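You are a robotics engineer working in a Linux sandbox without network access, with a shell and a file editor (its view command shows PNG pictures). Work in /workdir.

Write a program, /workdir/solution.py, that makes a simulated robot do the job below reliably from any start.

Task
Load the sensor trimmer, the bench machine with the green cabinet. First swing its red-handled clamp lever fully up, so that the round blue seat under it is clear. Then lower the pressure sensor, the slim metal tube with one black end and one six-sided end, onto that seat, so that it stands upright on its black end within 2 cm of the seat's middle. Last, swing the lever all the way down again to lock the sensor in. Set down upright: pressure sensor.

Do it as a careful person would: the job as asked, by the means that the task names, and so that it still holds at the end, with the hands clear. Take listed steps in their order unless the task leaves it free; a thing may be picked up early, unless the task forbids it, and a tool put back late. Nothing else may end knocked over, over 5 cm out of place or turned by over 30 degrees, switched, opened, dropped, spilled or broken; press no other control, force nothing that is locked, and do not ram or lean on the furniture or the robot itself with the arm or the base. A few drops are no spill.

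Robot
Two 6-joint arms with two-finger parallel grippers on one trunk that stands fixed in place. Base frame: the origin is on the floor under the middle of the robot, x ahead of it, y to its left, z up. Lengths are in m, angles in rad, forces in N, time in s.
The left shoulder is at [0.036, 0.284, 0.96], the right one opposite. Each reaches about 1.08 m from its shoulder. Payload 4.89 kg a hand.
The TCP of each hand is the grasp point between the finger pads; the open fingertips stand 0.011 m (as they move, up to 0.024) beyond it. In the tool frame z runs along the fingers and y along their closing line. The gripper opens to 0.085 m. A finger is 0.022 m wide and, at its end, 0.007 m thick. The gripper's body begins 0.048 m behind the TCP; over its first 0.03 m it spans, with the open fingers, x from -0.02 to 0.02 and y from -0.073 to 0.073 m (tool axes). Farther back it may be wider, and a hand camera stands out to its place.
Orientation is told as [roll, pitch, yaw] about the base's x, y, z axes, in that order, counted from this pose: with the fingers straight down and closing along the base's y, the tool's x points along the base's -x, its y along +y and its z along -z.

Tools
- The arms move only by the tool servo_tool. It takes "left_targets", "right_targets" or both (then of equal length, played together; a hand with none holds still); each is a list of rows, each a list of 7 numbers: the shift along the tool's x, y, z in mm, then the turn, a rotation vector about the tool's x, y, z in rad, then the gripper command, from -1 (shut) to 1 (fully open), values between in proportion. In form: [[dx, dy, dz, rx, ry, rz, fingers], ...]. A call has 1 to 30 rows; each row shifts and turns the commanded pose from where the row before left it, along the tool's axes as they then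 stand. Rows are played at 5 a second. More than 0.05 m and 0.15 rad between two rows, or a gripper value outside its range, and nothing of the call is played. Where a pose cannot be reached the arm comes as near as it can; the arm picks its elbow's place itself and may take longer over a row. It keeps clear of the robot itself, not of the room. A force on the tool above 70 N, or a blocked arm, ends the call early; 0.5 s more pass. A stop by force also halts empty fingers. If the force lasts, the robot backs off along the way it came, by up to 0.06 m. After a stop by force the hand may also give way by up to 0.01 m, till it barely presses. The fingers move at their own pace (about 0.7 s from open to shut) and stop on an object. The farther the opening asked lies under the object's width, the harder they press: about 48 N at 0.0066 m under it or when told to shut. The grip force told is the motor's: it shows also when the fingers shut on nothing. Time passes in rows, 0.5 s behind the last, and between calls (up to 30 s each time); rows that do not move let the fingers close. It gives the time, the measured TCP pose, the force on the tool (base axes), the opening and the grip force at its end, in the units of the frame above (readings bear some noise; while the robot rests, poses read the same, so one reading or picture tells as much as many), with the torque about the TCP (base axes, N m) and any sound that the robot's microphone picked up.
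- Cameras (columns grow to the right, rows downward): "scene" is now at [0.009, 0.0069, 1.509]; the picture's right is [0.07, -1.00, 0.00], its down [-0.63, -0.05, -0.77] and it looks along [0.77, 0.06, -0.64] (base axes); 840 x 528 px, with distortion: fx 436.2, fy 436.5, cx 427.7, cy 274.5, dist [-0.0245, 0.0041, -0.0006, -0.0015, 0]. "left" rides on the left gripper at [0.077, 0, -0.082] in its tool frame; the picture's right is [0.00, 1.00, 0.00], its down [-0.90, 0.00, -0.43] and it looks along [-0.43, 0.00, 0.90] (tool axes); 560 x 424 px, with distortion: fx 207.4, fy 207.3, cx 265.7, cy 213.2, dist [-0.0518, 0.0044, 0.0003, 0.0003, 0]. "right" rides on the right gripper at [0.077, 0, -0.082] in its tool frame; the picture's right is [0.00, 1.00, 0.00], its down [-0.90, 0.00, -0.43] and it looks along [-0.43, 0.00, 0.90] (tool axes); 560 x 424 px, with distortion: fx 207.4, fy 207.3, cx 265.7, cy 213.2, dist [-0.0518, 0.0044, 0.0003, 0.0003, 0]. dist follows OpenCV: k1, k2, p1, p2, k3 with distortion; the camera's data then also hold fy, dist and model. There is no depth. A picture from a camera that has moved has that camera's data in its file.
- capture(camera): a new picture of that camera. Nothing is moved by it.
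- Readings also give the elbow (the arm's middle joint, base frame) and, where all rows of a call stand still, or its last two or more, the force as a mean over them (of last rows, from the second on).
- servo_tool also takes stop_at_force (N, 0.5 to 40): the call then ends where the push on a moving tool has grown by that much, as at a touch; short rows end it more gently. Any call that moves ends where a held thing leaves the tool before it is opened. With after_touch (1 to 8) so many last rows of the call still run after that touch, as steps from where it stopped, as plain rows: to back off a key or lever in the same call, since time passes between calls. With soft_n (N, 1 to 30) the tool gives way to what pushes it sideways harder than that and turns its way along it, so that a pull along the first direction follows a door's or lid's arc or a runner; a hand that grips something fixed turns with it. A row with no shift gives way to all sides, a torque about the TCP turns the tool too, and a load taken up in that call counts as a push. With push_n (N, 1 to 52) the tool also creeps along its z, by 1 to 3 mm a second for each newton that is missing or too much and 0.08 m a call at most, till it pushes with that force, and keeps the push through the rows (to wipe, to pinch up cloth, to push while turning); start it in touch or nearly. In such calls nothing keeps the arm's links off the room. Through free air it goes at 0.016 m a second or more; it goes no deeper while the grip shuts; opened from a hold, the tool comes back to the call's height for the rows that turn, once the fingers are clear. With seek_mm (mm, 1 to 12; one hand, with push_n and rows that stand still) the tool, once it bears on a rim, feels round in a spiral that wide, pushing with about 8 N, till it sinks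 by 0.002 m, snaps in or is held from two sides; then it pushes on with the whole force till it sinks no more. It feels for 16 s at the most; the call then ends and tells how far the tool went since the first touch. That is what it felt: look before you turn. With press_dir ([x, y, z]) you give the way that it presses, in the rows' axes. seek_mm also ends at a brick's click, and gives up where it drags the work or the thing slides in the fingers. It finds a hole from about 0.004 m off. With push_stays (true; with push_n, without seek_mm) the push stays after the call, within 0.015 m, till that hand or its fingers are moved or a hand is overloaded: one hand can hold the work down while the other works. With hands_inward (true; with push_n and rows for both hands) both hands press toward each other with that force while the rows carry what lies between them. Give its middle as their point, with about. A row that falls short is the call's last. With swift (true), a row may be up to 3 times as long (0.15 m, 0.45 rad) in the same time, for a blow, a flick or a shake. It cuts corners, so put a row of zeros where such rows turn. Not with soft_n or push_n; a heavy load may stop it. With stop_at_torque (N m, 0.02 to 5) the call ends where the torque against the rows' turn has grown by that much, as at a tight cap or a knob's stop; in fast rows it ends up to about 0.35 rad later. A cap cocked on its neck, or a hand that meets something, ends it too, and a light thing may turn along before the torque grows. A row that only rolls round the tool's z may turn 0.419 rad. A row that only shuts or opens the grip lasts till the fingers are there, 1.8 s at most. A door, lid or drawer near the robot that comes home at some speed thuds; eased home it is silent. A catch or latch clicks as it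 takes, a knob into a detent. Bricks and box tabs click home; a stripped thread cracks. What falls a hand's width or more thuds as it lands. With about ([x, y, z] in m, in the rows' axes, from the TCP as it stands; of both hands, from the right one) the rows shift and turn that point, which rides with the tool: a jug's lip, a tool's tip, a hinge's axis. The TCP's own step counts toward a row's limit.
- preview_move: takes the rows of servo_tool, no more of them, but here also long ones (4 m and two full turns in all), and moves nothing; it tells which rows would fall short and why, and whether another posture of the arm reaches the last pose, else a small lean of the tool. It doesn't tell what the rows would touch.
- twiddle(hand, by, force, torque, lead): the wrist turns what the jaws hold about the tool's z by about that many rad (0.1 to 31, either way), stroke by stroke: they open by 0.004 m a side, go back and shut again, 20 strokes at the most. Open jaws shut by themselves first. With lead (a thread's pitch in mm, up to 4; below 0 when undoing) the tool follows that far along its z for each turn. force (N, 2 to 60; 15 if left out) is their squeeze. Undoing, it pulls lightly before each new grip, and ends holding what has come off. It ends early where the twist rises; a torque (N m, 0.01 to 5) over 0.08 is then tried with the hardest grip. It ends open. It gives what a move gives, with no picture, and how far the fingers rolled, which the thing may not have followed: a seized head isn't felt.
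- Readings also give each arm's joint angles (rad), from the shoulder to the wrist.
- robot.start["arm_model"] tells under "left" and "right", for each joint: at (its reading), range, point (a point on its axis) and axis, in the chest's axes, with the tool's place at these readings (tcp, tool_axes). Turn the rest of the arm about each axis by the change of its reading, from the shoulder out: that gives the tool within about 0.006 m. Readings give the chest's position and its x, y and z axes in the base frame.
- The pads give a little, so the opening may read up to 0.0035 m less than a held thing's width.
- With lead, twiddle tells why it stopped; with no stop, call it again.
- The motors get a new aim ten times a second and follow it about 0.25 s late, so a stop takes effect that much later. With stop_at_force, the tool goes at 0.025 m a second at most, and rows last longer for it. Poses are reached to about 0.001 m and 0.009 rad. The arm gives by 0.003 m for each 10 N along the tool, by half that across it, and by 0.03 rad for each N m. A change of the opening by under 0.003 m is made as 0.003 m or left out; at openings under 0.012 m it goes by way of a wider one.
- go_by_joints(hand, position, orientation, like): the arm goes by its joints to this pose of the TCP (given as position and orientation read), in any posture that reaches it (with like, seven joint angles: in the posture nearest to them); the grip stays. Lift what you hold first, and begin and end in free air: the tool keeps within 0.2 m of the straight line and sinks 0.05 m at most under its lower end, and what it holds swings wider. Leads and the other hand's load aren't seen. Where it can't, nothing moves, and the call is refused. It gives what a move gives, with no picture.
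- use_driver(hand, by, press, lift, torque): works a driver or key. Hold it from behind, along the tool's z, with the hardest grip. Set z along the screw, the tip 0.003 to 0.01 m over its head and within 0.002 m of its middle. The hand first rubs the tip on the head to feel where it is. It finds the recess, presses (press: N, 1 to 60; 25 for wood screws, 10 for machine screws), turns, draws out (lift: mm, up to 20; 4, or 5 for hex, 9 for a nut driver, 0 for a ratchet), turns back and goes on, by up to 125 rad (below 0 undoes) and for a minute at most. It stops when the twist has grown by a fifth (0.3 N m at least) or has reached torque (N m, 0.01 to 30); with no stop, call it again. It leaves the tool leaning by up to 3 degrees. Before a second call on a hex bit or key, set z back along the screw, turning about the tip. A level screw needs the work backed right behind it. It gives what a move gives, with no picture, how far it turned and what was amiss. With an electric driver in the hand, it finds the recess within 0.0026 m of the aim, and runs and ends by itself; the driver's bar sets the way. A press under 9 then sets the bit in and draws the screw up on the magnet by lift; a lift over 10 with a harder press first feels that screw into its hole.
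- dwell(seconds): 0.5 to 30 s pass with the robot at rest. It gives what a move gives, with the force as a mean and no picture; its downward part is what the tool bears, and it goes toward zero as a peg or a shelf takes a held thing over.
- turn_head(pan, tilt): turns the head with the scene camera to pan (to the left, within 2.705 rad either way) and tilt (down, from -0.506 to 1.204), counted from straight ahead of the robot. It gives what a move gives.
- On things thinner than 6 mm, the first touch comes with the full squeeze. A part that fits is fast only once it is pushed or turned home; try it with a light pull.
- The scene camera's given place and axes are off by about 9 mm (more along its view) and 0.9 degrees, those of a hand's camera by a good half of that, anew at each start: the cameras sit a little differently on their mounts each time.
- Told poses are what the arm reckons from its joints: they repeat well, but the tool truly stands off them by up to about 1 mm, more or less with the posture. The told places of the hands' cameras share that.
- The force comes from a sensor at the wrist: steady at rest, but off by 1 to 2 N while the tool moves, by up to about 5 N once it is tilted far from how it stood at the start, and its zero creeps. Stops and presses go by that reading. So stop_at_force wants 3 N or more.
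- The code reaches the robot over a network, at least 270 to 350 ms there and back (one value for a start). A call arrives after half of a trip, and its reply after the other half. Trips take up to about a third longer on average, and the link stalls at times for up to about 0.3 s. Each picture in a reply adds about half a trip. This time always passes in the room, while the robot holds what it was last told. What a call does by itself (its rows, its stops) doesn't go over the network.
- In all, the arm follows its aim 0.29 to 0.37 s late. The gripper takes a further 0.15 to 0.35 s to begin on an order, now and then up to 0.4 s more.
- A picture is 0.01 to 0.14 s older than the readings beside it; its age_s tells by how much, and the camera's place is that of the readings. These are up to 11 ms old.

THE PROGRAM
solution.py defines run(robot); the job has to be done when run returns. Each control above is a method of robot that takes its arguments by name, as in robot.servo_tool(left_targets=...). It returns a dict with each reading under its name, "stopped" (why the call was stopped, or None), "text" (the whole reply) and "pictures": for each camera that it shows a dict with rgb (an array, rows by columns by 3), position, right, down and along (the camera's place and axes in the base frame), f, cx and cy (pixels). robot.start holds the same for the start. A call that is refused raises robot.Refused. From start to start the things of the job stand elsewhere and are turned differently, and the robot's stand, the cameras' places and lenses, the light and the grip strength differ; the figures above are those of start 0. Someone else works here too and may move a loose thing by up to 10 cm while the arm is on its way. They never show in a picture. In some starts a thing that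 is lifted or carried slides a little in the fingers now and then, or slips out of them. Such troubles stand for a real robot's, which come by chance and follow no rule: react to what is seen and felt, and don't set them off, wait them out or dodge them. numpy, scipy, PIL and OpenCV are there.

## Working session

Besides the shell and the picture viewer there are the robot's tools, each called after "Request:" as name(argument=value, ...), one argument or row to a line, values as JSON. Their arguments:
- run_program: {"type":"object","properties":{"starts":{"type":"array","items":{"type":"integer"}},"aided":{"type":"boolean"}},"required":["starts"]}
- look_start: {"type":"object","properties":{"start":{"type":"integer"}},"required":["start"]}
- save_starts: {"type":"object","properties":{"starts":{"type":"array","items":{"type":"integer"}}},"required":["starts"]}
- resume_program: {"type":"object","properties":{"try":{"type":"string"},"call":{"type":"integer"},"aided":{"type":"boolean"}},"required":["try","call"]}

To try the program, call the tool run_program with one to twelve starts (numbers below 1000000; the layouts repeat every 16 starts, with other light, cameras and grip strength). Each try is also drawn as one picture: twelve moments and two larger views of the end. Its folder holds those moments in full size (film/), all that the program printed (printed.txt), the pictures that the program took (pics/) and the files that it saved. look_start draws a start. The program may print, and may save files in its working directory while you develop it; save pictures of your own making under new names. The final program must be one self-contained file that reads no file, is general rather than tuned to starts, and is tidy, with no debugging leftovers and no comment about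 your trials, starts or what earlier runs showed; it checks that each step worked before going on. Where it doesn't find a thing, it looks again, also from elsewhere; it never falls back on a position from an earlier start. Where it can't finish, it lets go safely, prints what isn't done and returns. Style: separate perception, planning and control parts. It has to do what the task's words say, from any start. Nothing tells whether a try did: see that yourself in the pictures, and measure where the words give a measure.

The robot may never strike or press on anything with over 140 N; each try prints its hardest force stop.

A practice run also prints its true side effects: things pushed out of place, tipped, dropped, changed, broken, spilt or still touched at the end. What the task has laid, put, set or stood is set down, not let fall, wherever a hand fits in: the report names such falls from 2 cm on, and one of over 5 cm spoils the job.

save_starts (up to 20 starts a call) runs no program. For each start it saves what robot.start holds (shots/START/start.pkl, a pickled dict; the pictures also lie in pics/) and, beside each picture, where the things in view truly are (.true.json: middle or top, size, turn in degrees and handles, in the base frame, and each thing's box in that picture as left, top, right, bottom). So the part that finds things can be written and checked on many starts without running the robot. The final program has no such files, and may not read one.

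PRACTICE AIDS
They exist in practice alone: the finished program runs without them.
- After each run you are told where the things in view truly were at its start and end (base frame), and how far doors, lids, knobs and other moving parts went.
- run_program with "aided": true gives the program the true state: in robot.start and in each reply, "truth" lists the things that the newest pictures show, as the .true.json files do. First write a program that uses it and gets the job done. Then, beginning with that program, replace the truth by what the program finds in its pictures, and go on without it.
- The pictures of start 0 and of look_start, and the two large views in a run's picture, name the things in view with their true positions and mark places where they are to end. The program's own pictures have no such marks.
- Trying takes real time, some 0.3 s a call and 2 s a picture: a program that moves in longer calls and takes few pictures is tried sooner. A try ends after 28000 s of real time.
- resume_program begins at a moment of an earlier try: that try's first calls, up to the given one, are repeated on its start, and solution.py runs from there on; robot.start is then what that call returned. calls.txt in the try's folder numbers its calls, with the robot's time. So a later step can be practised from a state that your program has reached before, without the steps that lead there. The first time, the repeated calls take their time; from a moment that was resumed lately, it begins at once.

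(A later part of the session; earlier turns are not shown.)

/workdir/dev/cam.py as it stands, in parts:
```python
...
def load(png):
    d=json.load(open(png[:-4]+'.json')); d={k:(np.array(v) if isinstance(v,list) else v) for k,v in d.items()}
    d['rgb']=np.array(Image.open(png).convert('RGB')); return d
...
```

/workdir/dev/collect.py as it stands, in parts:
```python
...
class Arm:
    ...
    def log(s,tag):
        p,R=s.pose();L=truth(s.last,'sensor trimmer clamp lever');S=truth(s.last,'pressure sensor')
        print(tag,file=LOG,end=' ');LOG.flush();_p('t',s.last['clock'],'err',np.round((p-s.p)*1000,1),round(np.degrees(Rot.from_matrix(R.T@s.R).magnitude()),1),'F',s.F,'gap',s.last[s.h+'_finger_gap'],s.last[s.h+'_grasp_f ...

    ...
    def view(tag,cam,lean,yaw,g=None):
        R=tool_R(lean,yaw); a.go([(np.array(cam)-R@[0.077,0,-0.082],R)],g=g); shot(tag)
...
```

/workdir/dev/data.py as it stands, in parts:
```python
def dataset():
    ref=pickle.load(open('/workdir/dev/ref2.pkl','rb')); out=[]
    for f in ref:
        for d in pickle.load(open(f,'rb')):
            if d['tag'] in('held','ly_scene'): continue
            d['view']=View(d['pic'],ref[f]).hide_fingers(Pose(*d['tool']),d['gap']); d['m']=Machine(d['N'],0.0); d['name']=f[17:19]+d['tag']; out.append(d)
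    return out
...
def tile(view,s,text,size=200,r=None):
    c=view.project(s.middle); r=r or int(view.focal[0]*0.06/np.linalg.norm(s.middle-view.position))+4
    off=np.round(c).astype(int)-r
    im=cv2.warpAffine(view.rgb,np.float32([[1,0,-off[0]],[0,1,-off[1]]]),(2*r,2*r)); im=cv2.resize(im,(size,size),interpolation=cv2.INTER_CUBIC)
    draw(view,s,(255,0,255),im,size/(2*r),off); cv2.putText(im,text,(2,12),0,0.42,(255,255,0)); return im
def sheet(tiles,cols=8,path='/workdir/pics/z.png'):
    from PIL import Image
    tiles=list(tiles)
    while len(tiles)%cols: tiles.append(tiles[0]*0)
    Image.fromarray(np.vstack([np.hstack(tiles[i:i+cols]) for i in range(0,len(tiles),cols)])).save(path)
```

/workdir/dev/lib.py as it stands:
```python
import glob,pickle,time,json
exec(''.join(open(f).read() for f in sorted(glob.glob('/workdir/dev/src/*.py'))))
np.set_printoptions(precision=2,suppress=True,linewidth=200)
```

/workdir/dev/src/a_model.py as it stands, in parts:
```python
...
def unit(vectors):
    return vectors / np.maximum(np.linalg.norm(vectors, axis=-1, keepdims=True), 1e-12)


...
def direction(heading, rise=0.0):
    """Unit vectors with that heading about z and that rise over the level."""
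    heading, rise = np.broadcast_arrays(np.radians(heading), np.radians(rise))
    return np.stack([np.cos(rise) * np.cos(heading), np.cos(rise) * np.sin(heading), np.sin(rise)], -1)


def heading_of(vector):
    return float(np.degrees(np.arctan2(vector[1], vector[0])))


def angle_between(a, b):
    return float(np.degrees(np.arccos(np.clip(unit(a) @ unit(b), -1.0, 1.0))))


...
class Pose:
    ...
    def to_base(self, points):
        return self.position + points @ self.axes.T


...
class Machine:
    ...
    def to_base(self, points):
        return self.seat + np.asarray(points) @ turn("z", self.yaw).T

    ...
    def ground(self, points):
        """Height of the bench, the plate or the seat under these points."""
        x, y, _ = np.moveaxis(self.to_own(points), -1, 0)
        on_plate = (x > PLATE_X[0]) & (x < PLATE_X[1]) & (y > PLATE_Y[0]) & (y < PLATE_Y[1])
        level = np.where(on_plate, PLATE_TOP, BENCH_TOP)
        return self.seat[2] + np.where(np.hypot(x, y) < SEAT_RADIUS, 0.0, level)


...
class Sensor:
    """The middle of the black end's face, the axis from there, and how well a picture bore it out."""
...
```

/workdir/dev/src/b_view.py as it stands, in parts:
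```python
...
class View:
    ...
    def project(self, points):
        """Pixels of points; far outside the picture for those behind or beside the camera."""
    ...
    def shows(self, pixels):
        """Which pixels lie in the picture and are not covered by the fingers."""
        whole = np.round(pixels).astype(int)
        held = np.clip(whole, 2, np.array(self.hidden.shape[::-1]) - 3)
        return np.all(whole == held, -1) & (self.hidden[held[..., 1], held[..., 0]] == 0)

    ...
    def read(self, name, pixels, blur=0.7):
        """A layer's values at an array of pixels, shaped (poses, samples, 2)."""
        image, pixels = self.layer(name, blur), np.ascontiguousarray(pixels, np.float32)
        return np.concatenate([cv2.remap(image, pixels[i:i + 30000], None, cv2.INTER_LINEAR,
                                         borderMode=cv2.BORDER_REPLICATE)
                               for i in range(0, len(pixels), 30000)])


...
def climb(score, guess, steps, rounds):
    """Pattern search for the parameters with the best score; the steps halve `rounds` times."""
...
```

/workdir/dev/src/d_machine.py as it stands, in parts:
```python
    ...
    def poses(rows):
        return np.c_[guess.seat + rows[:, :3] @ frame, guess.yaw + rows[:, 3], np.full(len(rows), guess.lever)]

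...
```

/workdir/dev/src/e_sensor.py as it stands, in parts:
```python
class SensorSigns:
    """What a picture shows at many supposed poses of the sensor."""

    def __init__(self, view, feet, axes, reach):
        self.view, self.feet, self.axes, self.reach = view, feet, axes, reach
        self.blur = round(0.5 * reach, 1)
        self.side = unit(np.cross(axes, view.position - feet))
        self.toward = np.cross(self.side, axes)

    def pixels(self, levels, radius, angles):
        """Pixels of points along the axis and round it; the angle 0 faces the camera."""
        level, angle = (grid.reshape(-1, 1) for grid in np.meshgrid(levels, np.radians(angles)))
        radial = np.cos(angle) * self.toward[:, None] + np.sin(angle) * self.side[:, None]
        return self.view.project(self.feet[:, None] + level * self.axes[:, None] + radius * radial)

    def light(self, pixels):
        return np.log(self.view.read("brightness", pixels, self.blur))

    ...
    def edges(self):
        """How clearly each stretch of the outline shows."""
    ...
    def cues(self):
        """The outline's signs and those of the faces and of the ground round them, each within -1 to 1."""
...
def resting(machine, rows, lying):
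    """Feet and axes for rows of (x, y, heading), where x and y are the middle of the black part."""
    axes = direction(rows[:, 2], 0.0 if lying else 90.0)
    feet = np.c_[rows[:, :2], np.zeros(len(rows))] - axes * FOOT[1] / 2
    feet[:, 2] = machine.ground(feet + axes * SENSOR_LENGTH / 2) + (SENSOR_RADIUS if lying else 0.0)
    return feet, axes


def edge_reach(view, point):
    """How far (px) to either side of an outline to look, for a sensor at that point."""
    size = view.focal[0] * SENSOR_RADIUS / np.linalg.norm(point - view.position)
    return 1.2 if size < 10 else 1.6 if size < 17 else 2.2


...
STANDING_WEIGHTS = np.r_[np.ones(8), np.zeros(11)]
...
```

View /workdir/pics/z.png

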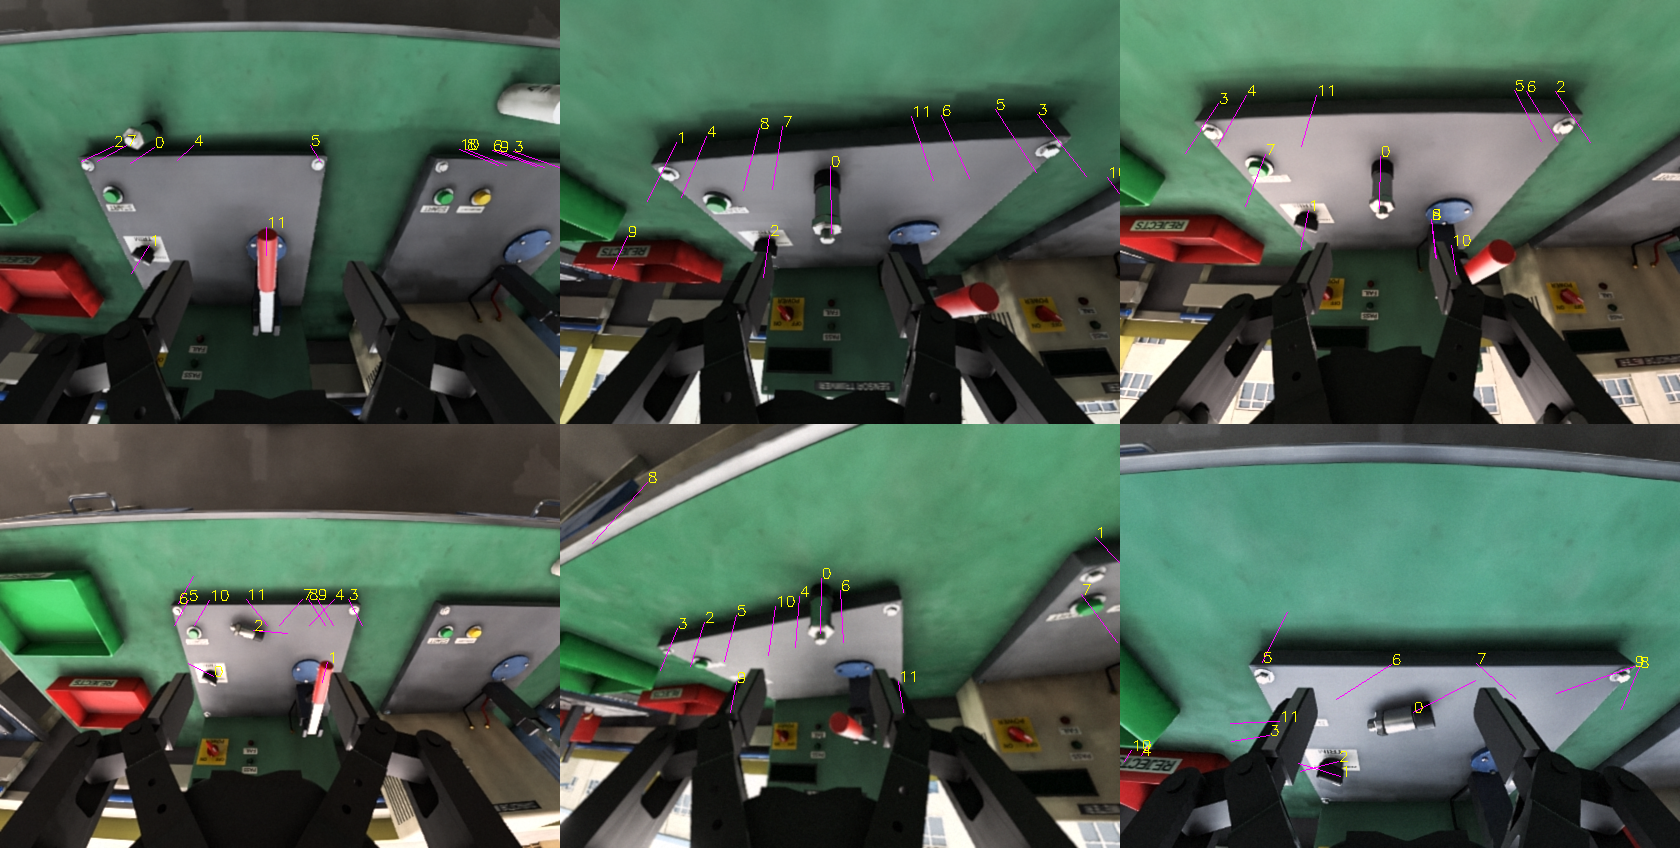

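```bash
cd /workdir/dev; python3 - <<'E'
s=open('src/e_sensor.py').read()
old=s[s.index('    def __init__(self, view, feet'):s.index('    def pixels(')]
new='''    def __init__(self, view, feet, axes, slack=1.0):
        self.view, self.feet, self.axes = view, feet, axes
        size = view.focal[0] * SENSOR_RADIUS / np.linalg.norm(feet - view.position, axis=-1)
        self.reach = slack * (0.9 + 0.05 * size)[:, None, None]
        self.side = unit(np.cross(axes, view.position - feet))
        self.toward = np.cross(self.side, axes)

'''
s=s.replace(old,new).replace(', pixels, self.blur)',', pixels)')
s=s[:s.index('def edge_reach')]+'''def dark_places(view, machine):
    """Places on the bench or the trimmer where the picture has something darker than what is round it."""
    grid = np.meshgrid(np.arange(*BENCH_X, 0.003), np.arange(*BENCH_Y, 0.003), [0.0])
    places = machine.to_base(np.stack(grid, -1).reshape(-1, 3))
    places[:, 2] = machine.ground(places) + 0.010
    places = places[view.shows(view.project(places)) & (np.linalg.norm(places - view.position, axis=-1) < SIGHT_RANGE)]
    if not len(places):
        return places, np.zeros(0)
    sight = unit(places - view.position)[:, None]
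    side = unit(np.cross(sight, UP))
    circle = direction(np.arange(0, 360, 30))
    ring = circle[:, :1] * side + circle[:, 1:2] * np.cross(sight, side)
    inner = view.read("brightness", view.project(places[:, None] + 0.005 * ring[:, ::3])).mean(1)
    outer = np.sort(view.read("brightness", view.project(places[:, None] + 0.021 * ring)), 1)
    darkness = np.log(outer[:, 2:9].mean(1) / inner)
    return places[darkness > 0.15], darkness[darkness > 0.15]


def sensor_odds(view, feet, axes, lying, slack=1.0):
    """Log odds that the view shows the sensor at these poses."""
    weights = LYING_WEIGHTS if lying else STANDING_WEIGHTS
    return SensorSigns(view, feet, axes, slack).cues() @ weights[:-1] + weights[-1]


def fit_resting(views, machine, row, lying):
    """The sensor at rest near a row of (x, y, heading), with the odds that it really is there."""
    for slack, step, rounds in ((1.6, 0.002, 1), (1.0, 0.001, 3)):
        def score(rows):
            return sum(SensorSigns(view, *resting(machine, rows, lying), slack).edges().sum(1) for view in views)
        row, _ = climb(score, row, [step, step, 2000 * step * lying], rounds)
    feet, axes = resting(machine, row[None], lying)
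    return Sensor(feet[0], axes[0], np.mean([sensor_odds(view, feet, axes, lying) for view in views]))


def find_sensors(view, machine, lying, count=4):
    """Possible poses of the sensor at rest, standing or lying, the likeliest first."""
    places, darkness = dark_places(view, machine)
    places = places[np.argsort(-darkness)[:1200 if lying else 8000]]
    rows = np.array([[x, y, heading] for x, y, _ in places for heading in range(0, 360, 15 if lying else 360)])
    odds = np.concatenate([[]] + [sensor_odds(view, *resting(machine, rows[i:i + 4000], lying), lying, 1.6)
                                  for i in range(0, len(rows), 4000)])
    found = []
    while len(found) < count and len(rows):
        row = rows[np.argmax(odds)]
        found.append(fit_resting([view], machine, row, lying))
        apart = np.linalg.norm(rows[:, :2] - row[:2], axis=1) > 0.012
        rows, odds = rows[apart], odds[apart]
    return sorted(found, key=lambda sensor: -sensor.score)


SIGHT_RANGE = 0.55
'''
open('src/e_sensor.py','w').write(s)
open('src/e_weights.py','w').write('''STANDING_WEIGHTS = np.r_[np.ones(12), np.zeros(7)]
LYING_WEIGHTS = np.r_[np.ones(12), np.zeros(7)]
''')
E
cat > train.py <<'E'
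exec(open('lib.py').read()); exec(open('data.py').read())
import sys,os
from scipy.optimize import minimize
rng=np.random.default_rng(0)
def truth_pose(d):
    v=d['view']; S=d['sensor']; c=np.array(S['centre']); ly=S['tilt']>45
    if not ly: return np.r_[c[:2],0.]
    if 'heading' in d: h=d['heading']
    else:
        hs=np.array([S['yaw']+90*k for k in range(4)]); ax=direction(hs); cu=SensorSigns(v,c-0.033*ax,ax,1.6).cues()
        h=hs[np.argmax(cu[:,:10].sum(1))]
    return np.r_[(c-0.024*direction(h))[:2],h]
def visible(v,s):
    pts=np.array([s.at(a)+o for a in (0,0.033,0.066) for o in 0.014*np.r_[np.eye(3),-np.eye(3)]])
    return v.shows(v.project(pts)).all() and np.linalg.norm(s.middle-v.position)<0.48
def fit(X,y,w,lam):
    sg=np.array([1]*13+[1,-1,-1,-1,-1]); X1=np.c_[X,np.ones(len(X))]
    def f(p):
        z=X1@p*(2*y-1); return (w*np.logaddexp(0,-z)).sum()+lam*(p[:-1]**2).sum(), X1.T@(-w*(2*y-1)/(1+np.exp(z)))+2*lam*np.r_[p[:-1],0]
    return minimize(f,np.zeros(X1.shape[1]),jac=True,method='L-BFGS-B',bounds=[(0,None)]*10+[(None,None)]*(X1.shape[1]-10)).x
if __name__=='__main__':
  DS=dataset(); pool=pickle.load(open('pool.pkl','rb')) if os.path.exists('pool.pkl') else []; rep=[]; t=time.time()
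  first=not pool
  for i,d in enumerate(DS):
    v=d['view']; m=d['m']; ly=d['sensor']['tilt']>45
    if 10<d['sensor']['tilt']<80: continue
    row=truth_pose(d); T=Sensor(*[a[0] for a in resting(m,row[None],ly)]); vis=visible(v,T) and angle_between(v.position-T.middle,T.axis)>24
    if vis and first:
        s=fit_resting([v],m,row,ly)
        if np.linalg.norm(s.middle-T.middle)<0.006:
            for j in range(6):
                r=row.copy(); r[:2]=s.at(0.009)[:2]; r[2]=heading_of(s.axis) if ly else 0
                if j: r+=rng.normal(size=3)*[0.0008,0.0008,3*ly]
                pool.append((d['name'][:2],ly,1,SensorSigns(v,*resting(m,r[None],ly),1.0 if j<3 else 1.6).cues()[0]))
        else: print('drift',i,d['name'],(s.middle-T.middle)*1000)
    ok=None; no=None
    for l in (False,True):
        for s in find_sensors(v,m,l,6):
            e=np.linalg.norm(s.middle-T.middle)
            if l==ly and e<0.007 and s.axis@T.axis>0.9: ok=ok or s
            elif e>0.014 or l!=ly or s.axis@T.axis<0.8:
                pool.append((d['name'][:2],l,0,SensorSigns(v,s.foot[None],s.axis[None]).cues()[0]))
                if no is None or s.score>no.score: no=s
    rep.append((i,d['name'],vis,ly,ok and ok.score,no and no.score,ok and (ok.middle-T.middle)*1000,tile(v,ok or T,'T %s %.1f'%(d['name'],ok.score if ok else -99)),no and tile(v,no,'F %s %.1f'%(d['name'],no.score))))
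    v._layers.clear(); v.__dict__.pop('balanced',None)
  print('%.2fs each'%((time.time()-t)/len(DS))); pickle.dump(pool,open('pool.pkl','wb'))
  for ly in (False,True):
    R=[r for r in rep if r[2] and r[3]==ly]; print('lying' if ly else 'standing',len(R),'missed',[r[:2] for r in R if r[4] is None],'true pct',np.percentile([r[4] for r in R if r[4] is not None],[0,5,25,50]),'wrong',sum(r[4] is not None and r[5] is not None and r[5]>r[4] for r in R),'err',np.mean([r[6] for r in R if r[4] is not None],0),np.std([r[6] for r in R if r[4] is not None],0))
  print('false',np.percentile([r[5] for r in rep if r[5] is not None],[50,90,99,100]))
  sheet([r[8] for r in sorted([r for r in rep if r[5] is not None],key=lambda r:-r[5])[:16]]+[r[7] for r in sorted([r for r in rep if r[2]],key=lambda r:-99 if r[4] is None else r[4])[:16]])
  out=''
  for ly,nm in ((False,'STANDING'),(True,'LYING')):
    P=[p for p in pool if p[1]==ly]; X=np.array([p[3] for p in P]); y=np.array([p[2] for p in P]); w=np.where(y==1,0.5/y.sum(),0.5/(1-y).sum()*4)
    W=fit(X,y,w,1e-4); out+='%s_WEIGHTS = np.array(%s)\n'%(nm,[round(float(x),1) for x in W]); print(nm,y.sum(),len(y),W)
  open('src/e_weights.py','w').write(out)
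E
rm -f pool.pkl; python3 train.py
```

```text
drift 45 12ly_survey [-9.66  2.02  0.  ]
drift 67 14cal [-3.    5.25  0.  ]
1.67s each
standing 94 missed [] true pct [5.73 6.7  8.71 9.29] wrong 5 err [0.47 0.13 0.  ] [1.58 1.21 0.  ]
lying 26 missed [(14, '10ly_far'), (29, '11ly_survey'), (45, '12ly_survey'), (63, '13ly_near'), (93, '15ly_survey'), (94, '15ly_far'), (110, '16ly_far'), (125, '20ly_survey'), (142, '21ly_far')] true pct [4.83 5.16 5.56 5.95] wrong 11 err [ 0.34 -0.28  0.  ] [1.28 1.04 0.  ]
false [6.61 7.42 7.82 8.22]
STANDING 558 1298 [  0.     2.29   3.89   0.71   2.75   2.2    4.24   4.54   0.     0.69   1.49   4.08   1.58   1.16  -8.35  -1.95  -2.61  -1.72 -10.66]
LYING 150 1086 [  0.     0.     0.     2.18   2.52   3.79   0.     4.62   0.     0.     5.33  -7.43   4.04   0.31 -10.11  -1.99  -7.13  -0.57  -3.46]
```

```bash
cd /workdir/dev; ls src; cat src/e_weights.py; python3 train.py
```

```text
a_model.py
b_view.py
c_calib.py
d_machine.py
e_sensor.py
e_weights.py
STANDING_WEIGHTS = np.array([0.0, 2.3, 3.9, 0.7, 2.8, 2.2, 4.2, 4.5, 0.0, 0.7, 1.5, 4.1, 1.6, 1.2, -8.4, -1.9, -2.6, -1.7, -10.7])
LYING_WEIGHTS = np.array([0.0, 0.0, 0.0, 2.2, 2.5, 3.8, 0.0, 4.6, 0.0, 0.0, 5.3, -7.4, 4.0, 0.3, -10.1, -2.0, -7.1, -0.6, -3.5])
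1.91s each
standing 94 missed [] true pct [0.23 2.03 5.93 7.74] wrong 6 err [0.45 0.12 0.  ] [1.57 1.21 0.  ]
lying 26 missed [(63, '13ly_near'), (110, '16ly_far')] true pct [0.58 1.1  2.77 4.23] wrong 1 err [ 0.38 -0.49  0.  ] [1.44 0.89 0.  ]
false [0.86 4.59 7.7  9.4 ]
STANDING 558 2007 [  0.     2.52   4.39   0.88   3.19   2.55   4.     4.71   0.     1.22   1.58   4.31   1.37   0.85  -8.15  -1.42  -2.31  -1.88 -12.17]
LYING 150 2021 [  0.     0.     4.34   5.13   4.34   2.24   0.     4.98   0.     2.28   3.12  -3.95   3.98   0.64  -9.67  -1.58  -3.82  -3.08 -10.69]
```

View /workdir/pics/z.png

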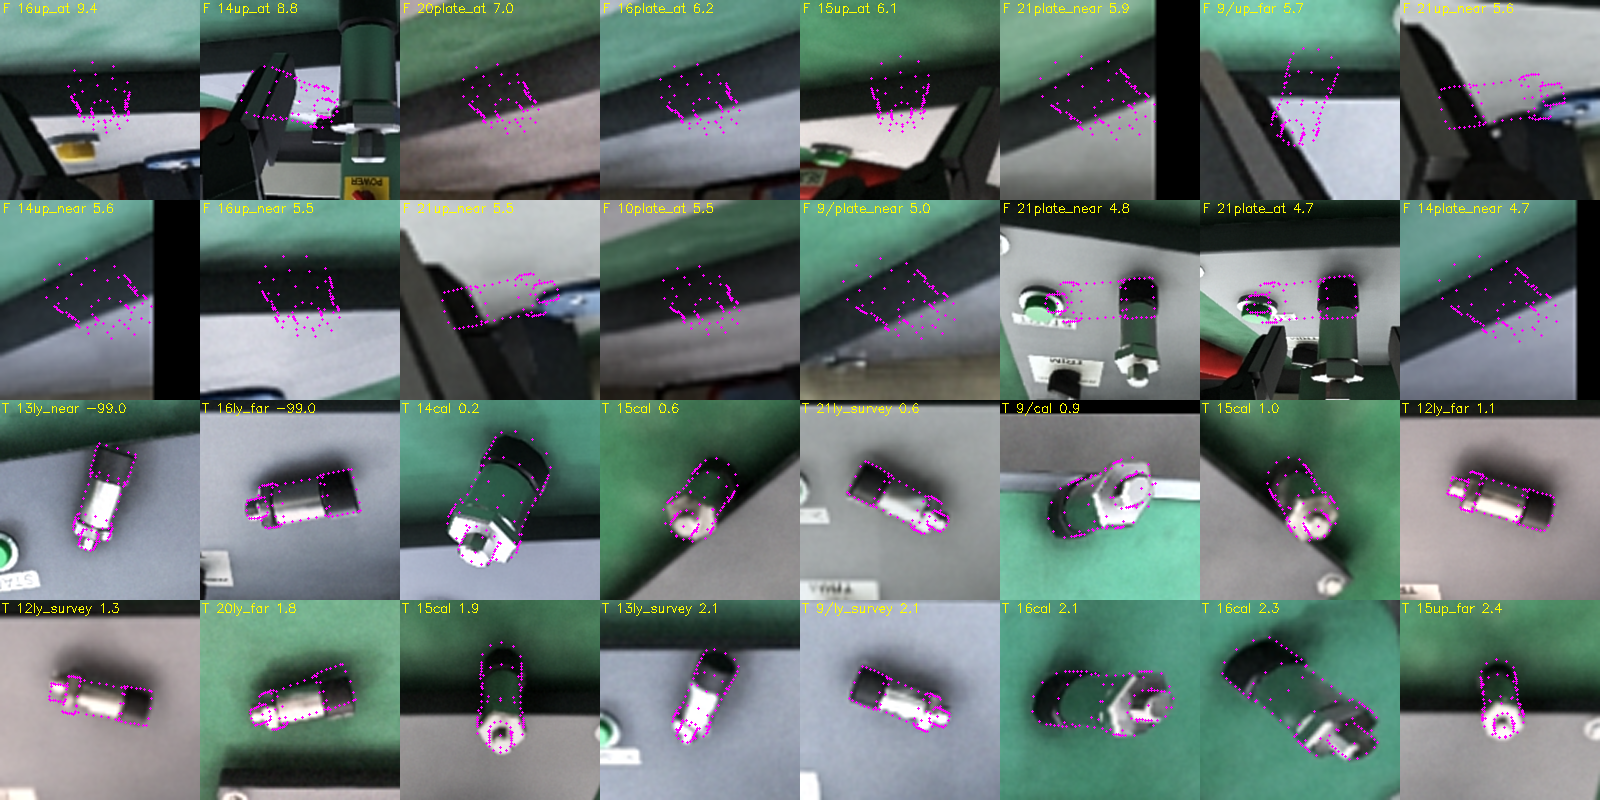

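```bash
cd /workdir/dev; python3 - <<'E'
s=open('src/e_sensor.py').read()
s=s.replace('''def dark_places(view, machine):''','''def in_good_view(view, places, lying):
    """Which places the view shows near enough, and from a side that tells the sensor's shape."""
    sight = view.position - places
    distance = np.linalg.norm(sight, axis=-1)
    slant = np.degrees(np.arccos(sight[..., 2] / distance))
    low, high = (0.0, 55.0) if lying else (20.0, 82.0)
    return view.shows(view.project(places)) & (distance < SIGHT_RANGE) & (slant >= low) & (slant < high)


def dark_places(view, machine, lying):''')
s=s.replace('''places[view.shows(view.project(places)) & (np.linalg.norm(places - view.position, axis=-1) < SIGHT_RANGE)]''','places[in_good_view(view, places, lying)]')
s=s.replace('dark_places(view, machine)\n','dark_places(view, machine, lying)\n').replace('1200 if lying else 8000','2500 if lying else 8000').replace("SIGHT_RANGE = 0.55","SIGHT_RANGE = 0.50")
open('src/e_sensor.py','w').write(s)
s=open('train.py').read()
s=s.replace("and angle_between(v.position-T.middle,T.axis)>24","and in_good_view(v,T.at(0.009),ly)")
open('train.py','w').write(s)
E
rm pool.pkl; python3 train.py >/dev/null; python3 train.py
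```

```text
Still running in the background as job /tmp/bash_jobs.1000/1af70e8776e0 (pid 3510).
```

```bash
J=/tmp/bash_jobs.1000/1af70e8776e0; cat $J/stdout $J/stderr; cat $J/rc 2>/dev/null || echo running
```

```text
1.93s each
standing 95 missed [] true pct [0.55 1.77 6.3  7.94] wrong 0 err [0.44 0.13 0.  ] [1.57 1.21 0.  ]
lying 25 missed [] true pct [0.65 1.56 4.07 6.38] wrong 0 err [ 0.51 -0.42  0.  ] [1.27 0.92 0.  ]
false [-4.08 -2.19  0.4   1.16]
STANDING 564 1977 [  0.     2.12   4.95   1.32   3.76   2.24   4.01   4.11   0.     0.76   1.01   4.46   1.02   0.93  -8.6   -0.16  -2.75  -1.47 -12.41]
LYING 144 1873 [  2.79   1.51   3.48   8.05   4.2    5.26   1.18   7.72   0.     0.98   5.86  -4.67   6.46   0.15  -7.87  -0.34  -4.24   0.38 -22.46]
0
```

```bash
cd /workdir/dev
python3 arm.py; python3 - <<'E'
import pickle,json,numpy as np
d=pickle.load(open('/workdir/shots/0/start.pkl','rb'))
print([k for k in d]); print(d['arm_model']['right']); print(d.get('chest position'),d.get('chest axes'))
for s in range(16):
    T=json.load(open(f'/workdir/shots/{s}/pics/000_scene.true.json'))['things']
    S=[np.array(t['centre']) for t in T if t['name']=='pressure sensor']; N=[np.array(t['top']) for t in T if 'trimmer nest' in t['name']][0]
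    C=[np.array(t['centre']) for t in T if t['name']=='motor capacitor']
    print(s,N[:2],np.round(S[0]-N,3)[:2] if S else None,[np.round(c-N,2)[:2].tolist() for c in C])
E
```

```text
right -0.034 seat: 0 ---- | 10 0.52 | 20 0.80 | 30 0.99 | 40 1.12 | 50 1.20 | 60 1.24 | 70 1.23 | 80 1.17 | 
right -0.034 down: 0 0.69 | 10 0.94 | 20 1.13 | 30 1.28 | 40 1.39 | 50 1.47 | 60 1.50 | 70 1.50 | 80 1.45 | 
right -0.034 up: 0 ---- | 10 ---- | 20 ---- | 30 ---- | 40 0.57 | 50 0.77 | 60 0.89 | 70 0.93 | 80 0.93 | 
right 0.066 seat: 0 ---- | 10 ---- | 20 0.39 | 30 0.68 | 40 0.84 | 50 0.94 | 60 0.98 | 70 0.96 | 80 0.87 | 
right 0.066 down: 0 ---- | 10 0.61 | 20 0.86 | 30 1.03 | 40 1.15 | 50 1.23 | 60 1.27 | 70 1.25 | 80 1.20 | 
right 0.066 up: 0 ---- | 10 ---- | 20 ---- | 30 ---- | 40 ---- | 50 0.31 | 60 0.51 | 70 0.58 | 80 0.55 | 
left -0.034 seat: 0 ---- | 10 ---- | 20 0.56 | 30 0.80 | 40 0.95 | 50 1.04 | 60 1.07 | 70 1.05 | 80 0.98 | 
left -0.034 down: 0 0.40 | 10 0.74 | 20 0.96 | 30 1.12 | 40 1.24 | 50 1.31 | 60 1.35 | 70 1.34 | 80 1.29 | 
left -0.034 up: 0 ---- | 10 ---- | 20 ---- | 30 ---- | 40 0.10 | 50 0.51 | 60 0.66 | 70 0.72 | 80 0.70 | 
left 0.066 seat: 0 ---- | 10 0.63 | 20 0.89 | 30 1.07 | 40 1.19 | 50 1.27 | 60 1.30 | 70 1.30 | 80 1.24 | 
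left 0.066 down: 0 0.78 | 10 1.02 | 20 1.20 | 30 1.34 | 40 1.45 | 50 1.53 | 60 1.56 | 70 1.56 | 80 1.52 | 
left 0.066 up: 0 ---- | 10 ---- | 20 ---- | 30 0.35 | 40 0.68 | 50 0.86 | 60 0.97 | 70 1.01 | 80 1.01 | 
['stopped', 'text', 'clock', 'left_position', 'left_orientation', 'left_wrist_force', 'left_torque', 'left_finger_gap', 'left_grasp_force', 'left_joint angles', 'left_elbow', 'right_position', 'right_orientation', 'right_wrist_force', 'right_torque', 'right_finger_gap', 'right_grasp_force', 'right_joint angles', 'right_elbow', 'chest position', 'chest axes', 'head pan, tilt', 'pictures', 'arm_model']
{'at': [0.21729, -0.16633, 0.0, 1.46817, 1.30167, 1.57097, 0.21729], 'range': [[-2.96706, 2.96706], [-1.65806, 1.95477], [0.0, 0.0], [0.03491, 2.86234], [-1.15192, 4.76475], [-2.96706, 2.96706], [-3.05433, 3.05433]], 'point': [[0.06, -0.42, 0.0], [0.0303, -0.2852, 0.0], [0.0303, -0.2852, 0.0], [-0.0102, -0.4283, 0.4191], [0.3588, -0.3469, 0.5233], [0.3314, -0.2229, 0.5233], [0.4291, -0.2013, 0.4233]], 'axis': [[0.0, 0.0, 1.0], [-0.2155, 0.9765, 0.0], [0.0, 0.0, 0.0], [-0.2155, 0.9765, 0.0], [0.2155, -0.9765, 0.0], [-0.9765, -0.2155, 0.0002], [-0.0002, -0.0001, -1.0]], 'slides': [False, False, False, False, False, False, False], 'tcp': [0.429, -0.2014, 0.2812], 'tool_axes': [[-1.0, 0.0, 0.0002], [0.0, 1.0, -0.0001], [-0.0002, -0.0001, -1.0]]}
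[-0.0002, 0.0, 0.96] [[1.0, 0.0, 0.0], [0.0, 1.0, 0.0], [0.0, 0.0, 1.0]]
0 [ 0.84  -0.034] [-0.257  0.206] [[-0.29, 0.41], [-0.29, 0.48]]
1 [0.89  0.016] [-0.245 -0.201] []
2 [0.84  0.016] [-0.247  0.033] []
3 [0.89  0.066] [-0.279 -0.228] []
4 [0.84  0.016] [-0.26  0.06] []
5 [0.84  0.016] [-0.272 -0.357] []
6 [ 0.89  -0.034] [-0.276 -0.248] []
7 [0.89  0.016] [-0.275 -0.218] [[-0.29, 0.41]]
8 [0.89  0.016] [-0.207 -0.176] []
9 [0.84  0.066] [-0.302  0.127] []
10 [0.84  0.066] [-0.202 -0.16 ] []
11 [0.89  0.066] [-0.288 -0.234] []
12 [0.84  0.066] [-0.304 -0.074] []
13 [ 0.89  -0.034] [-0.275 -0.061] []
14 [0.84  0.016] [-0.2   -0.129] [[-0.25, 0.24], [-0.25, 0.31]]
15 [0.89  0.066] [-0.186  0.001] []
```

```bash
cd /workdir/dev; cat > t_b.py <<'E'
exec(open('lib.py').read()); exec(open('data.py').read())
DS=[d for d in dataset() if d['tag'] in('ly_survey','up_far')]; T=[]
for d in DS[::3][:6]:
    v=d['view']; r,g,b=cv2.split(v.balanced); G=(g-(2*r+b)/3)/(g+30); med=np.median(G[G>0.12]); print(med)
    mat=(np.abs(G/med-1)<0.45)
    im=v.rgb.copy(); im[mat]=im[mat]*0.4+np.array([150,0,150]); T.append(im)
sheet(T,3)
E
python3 t_b.py
```

```text
0.272677
0.31102872
0.27275676
0.27410218
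0.24805069
0.27178118
```

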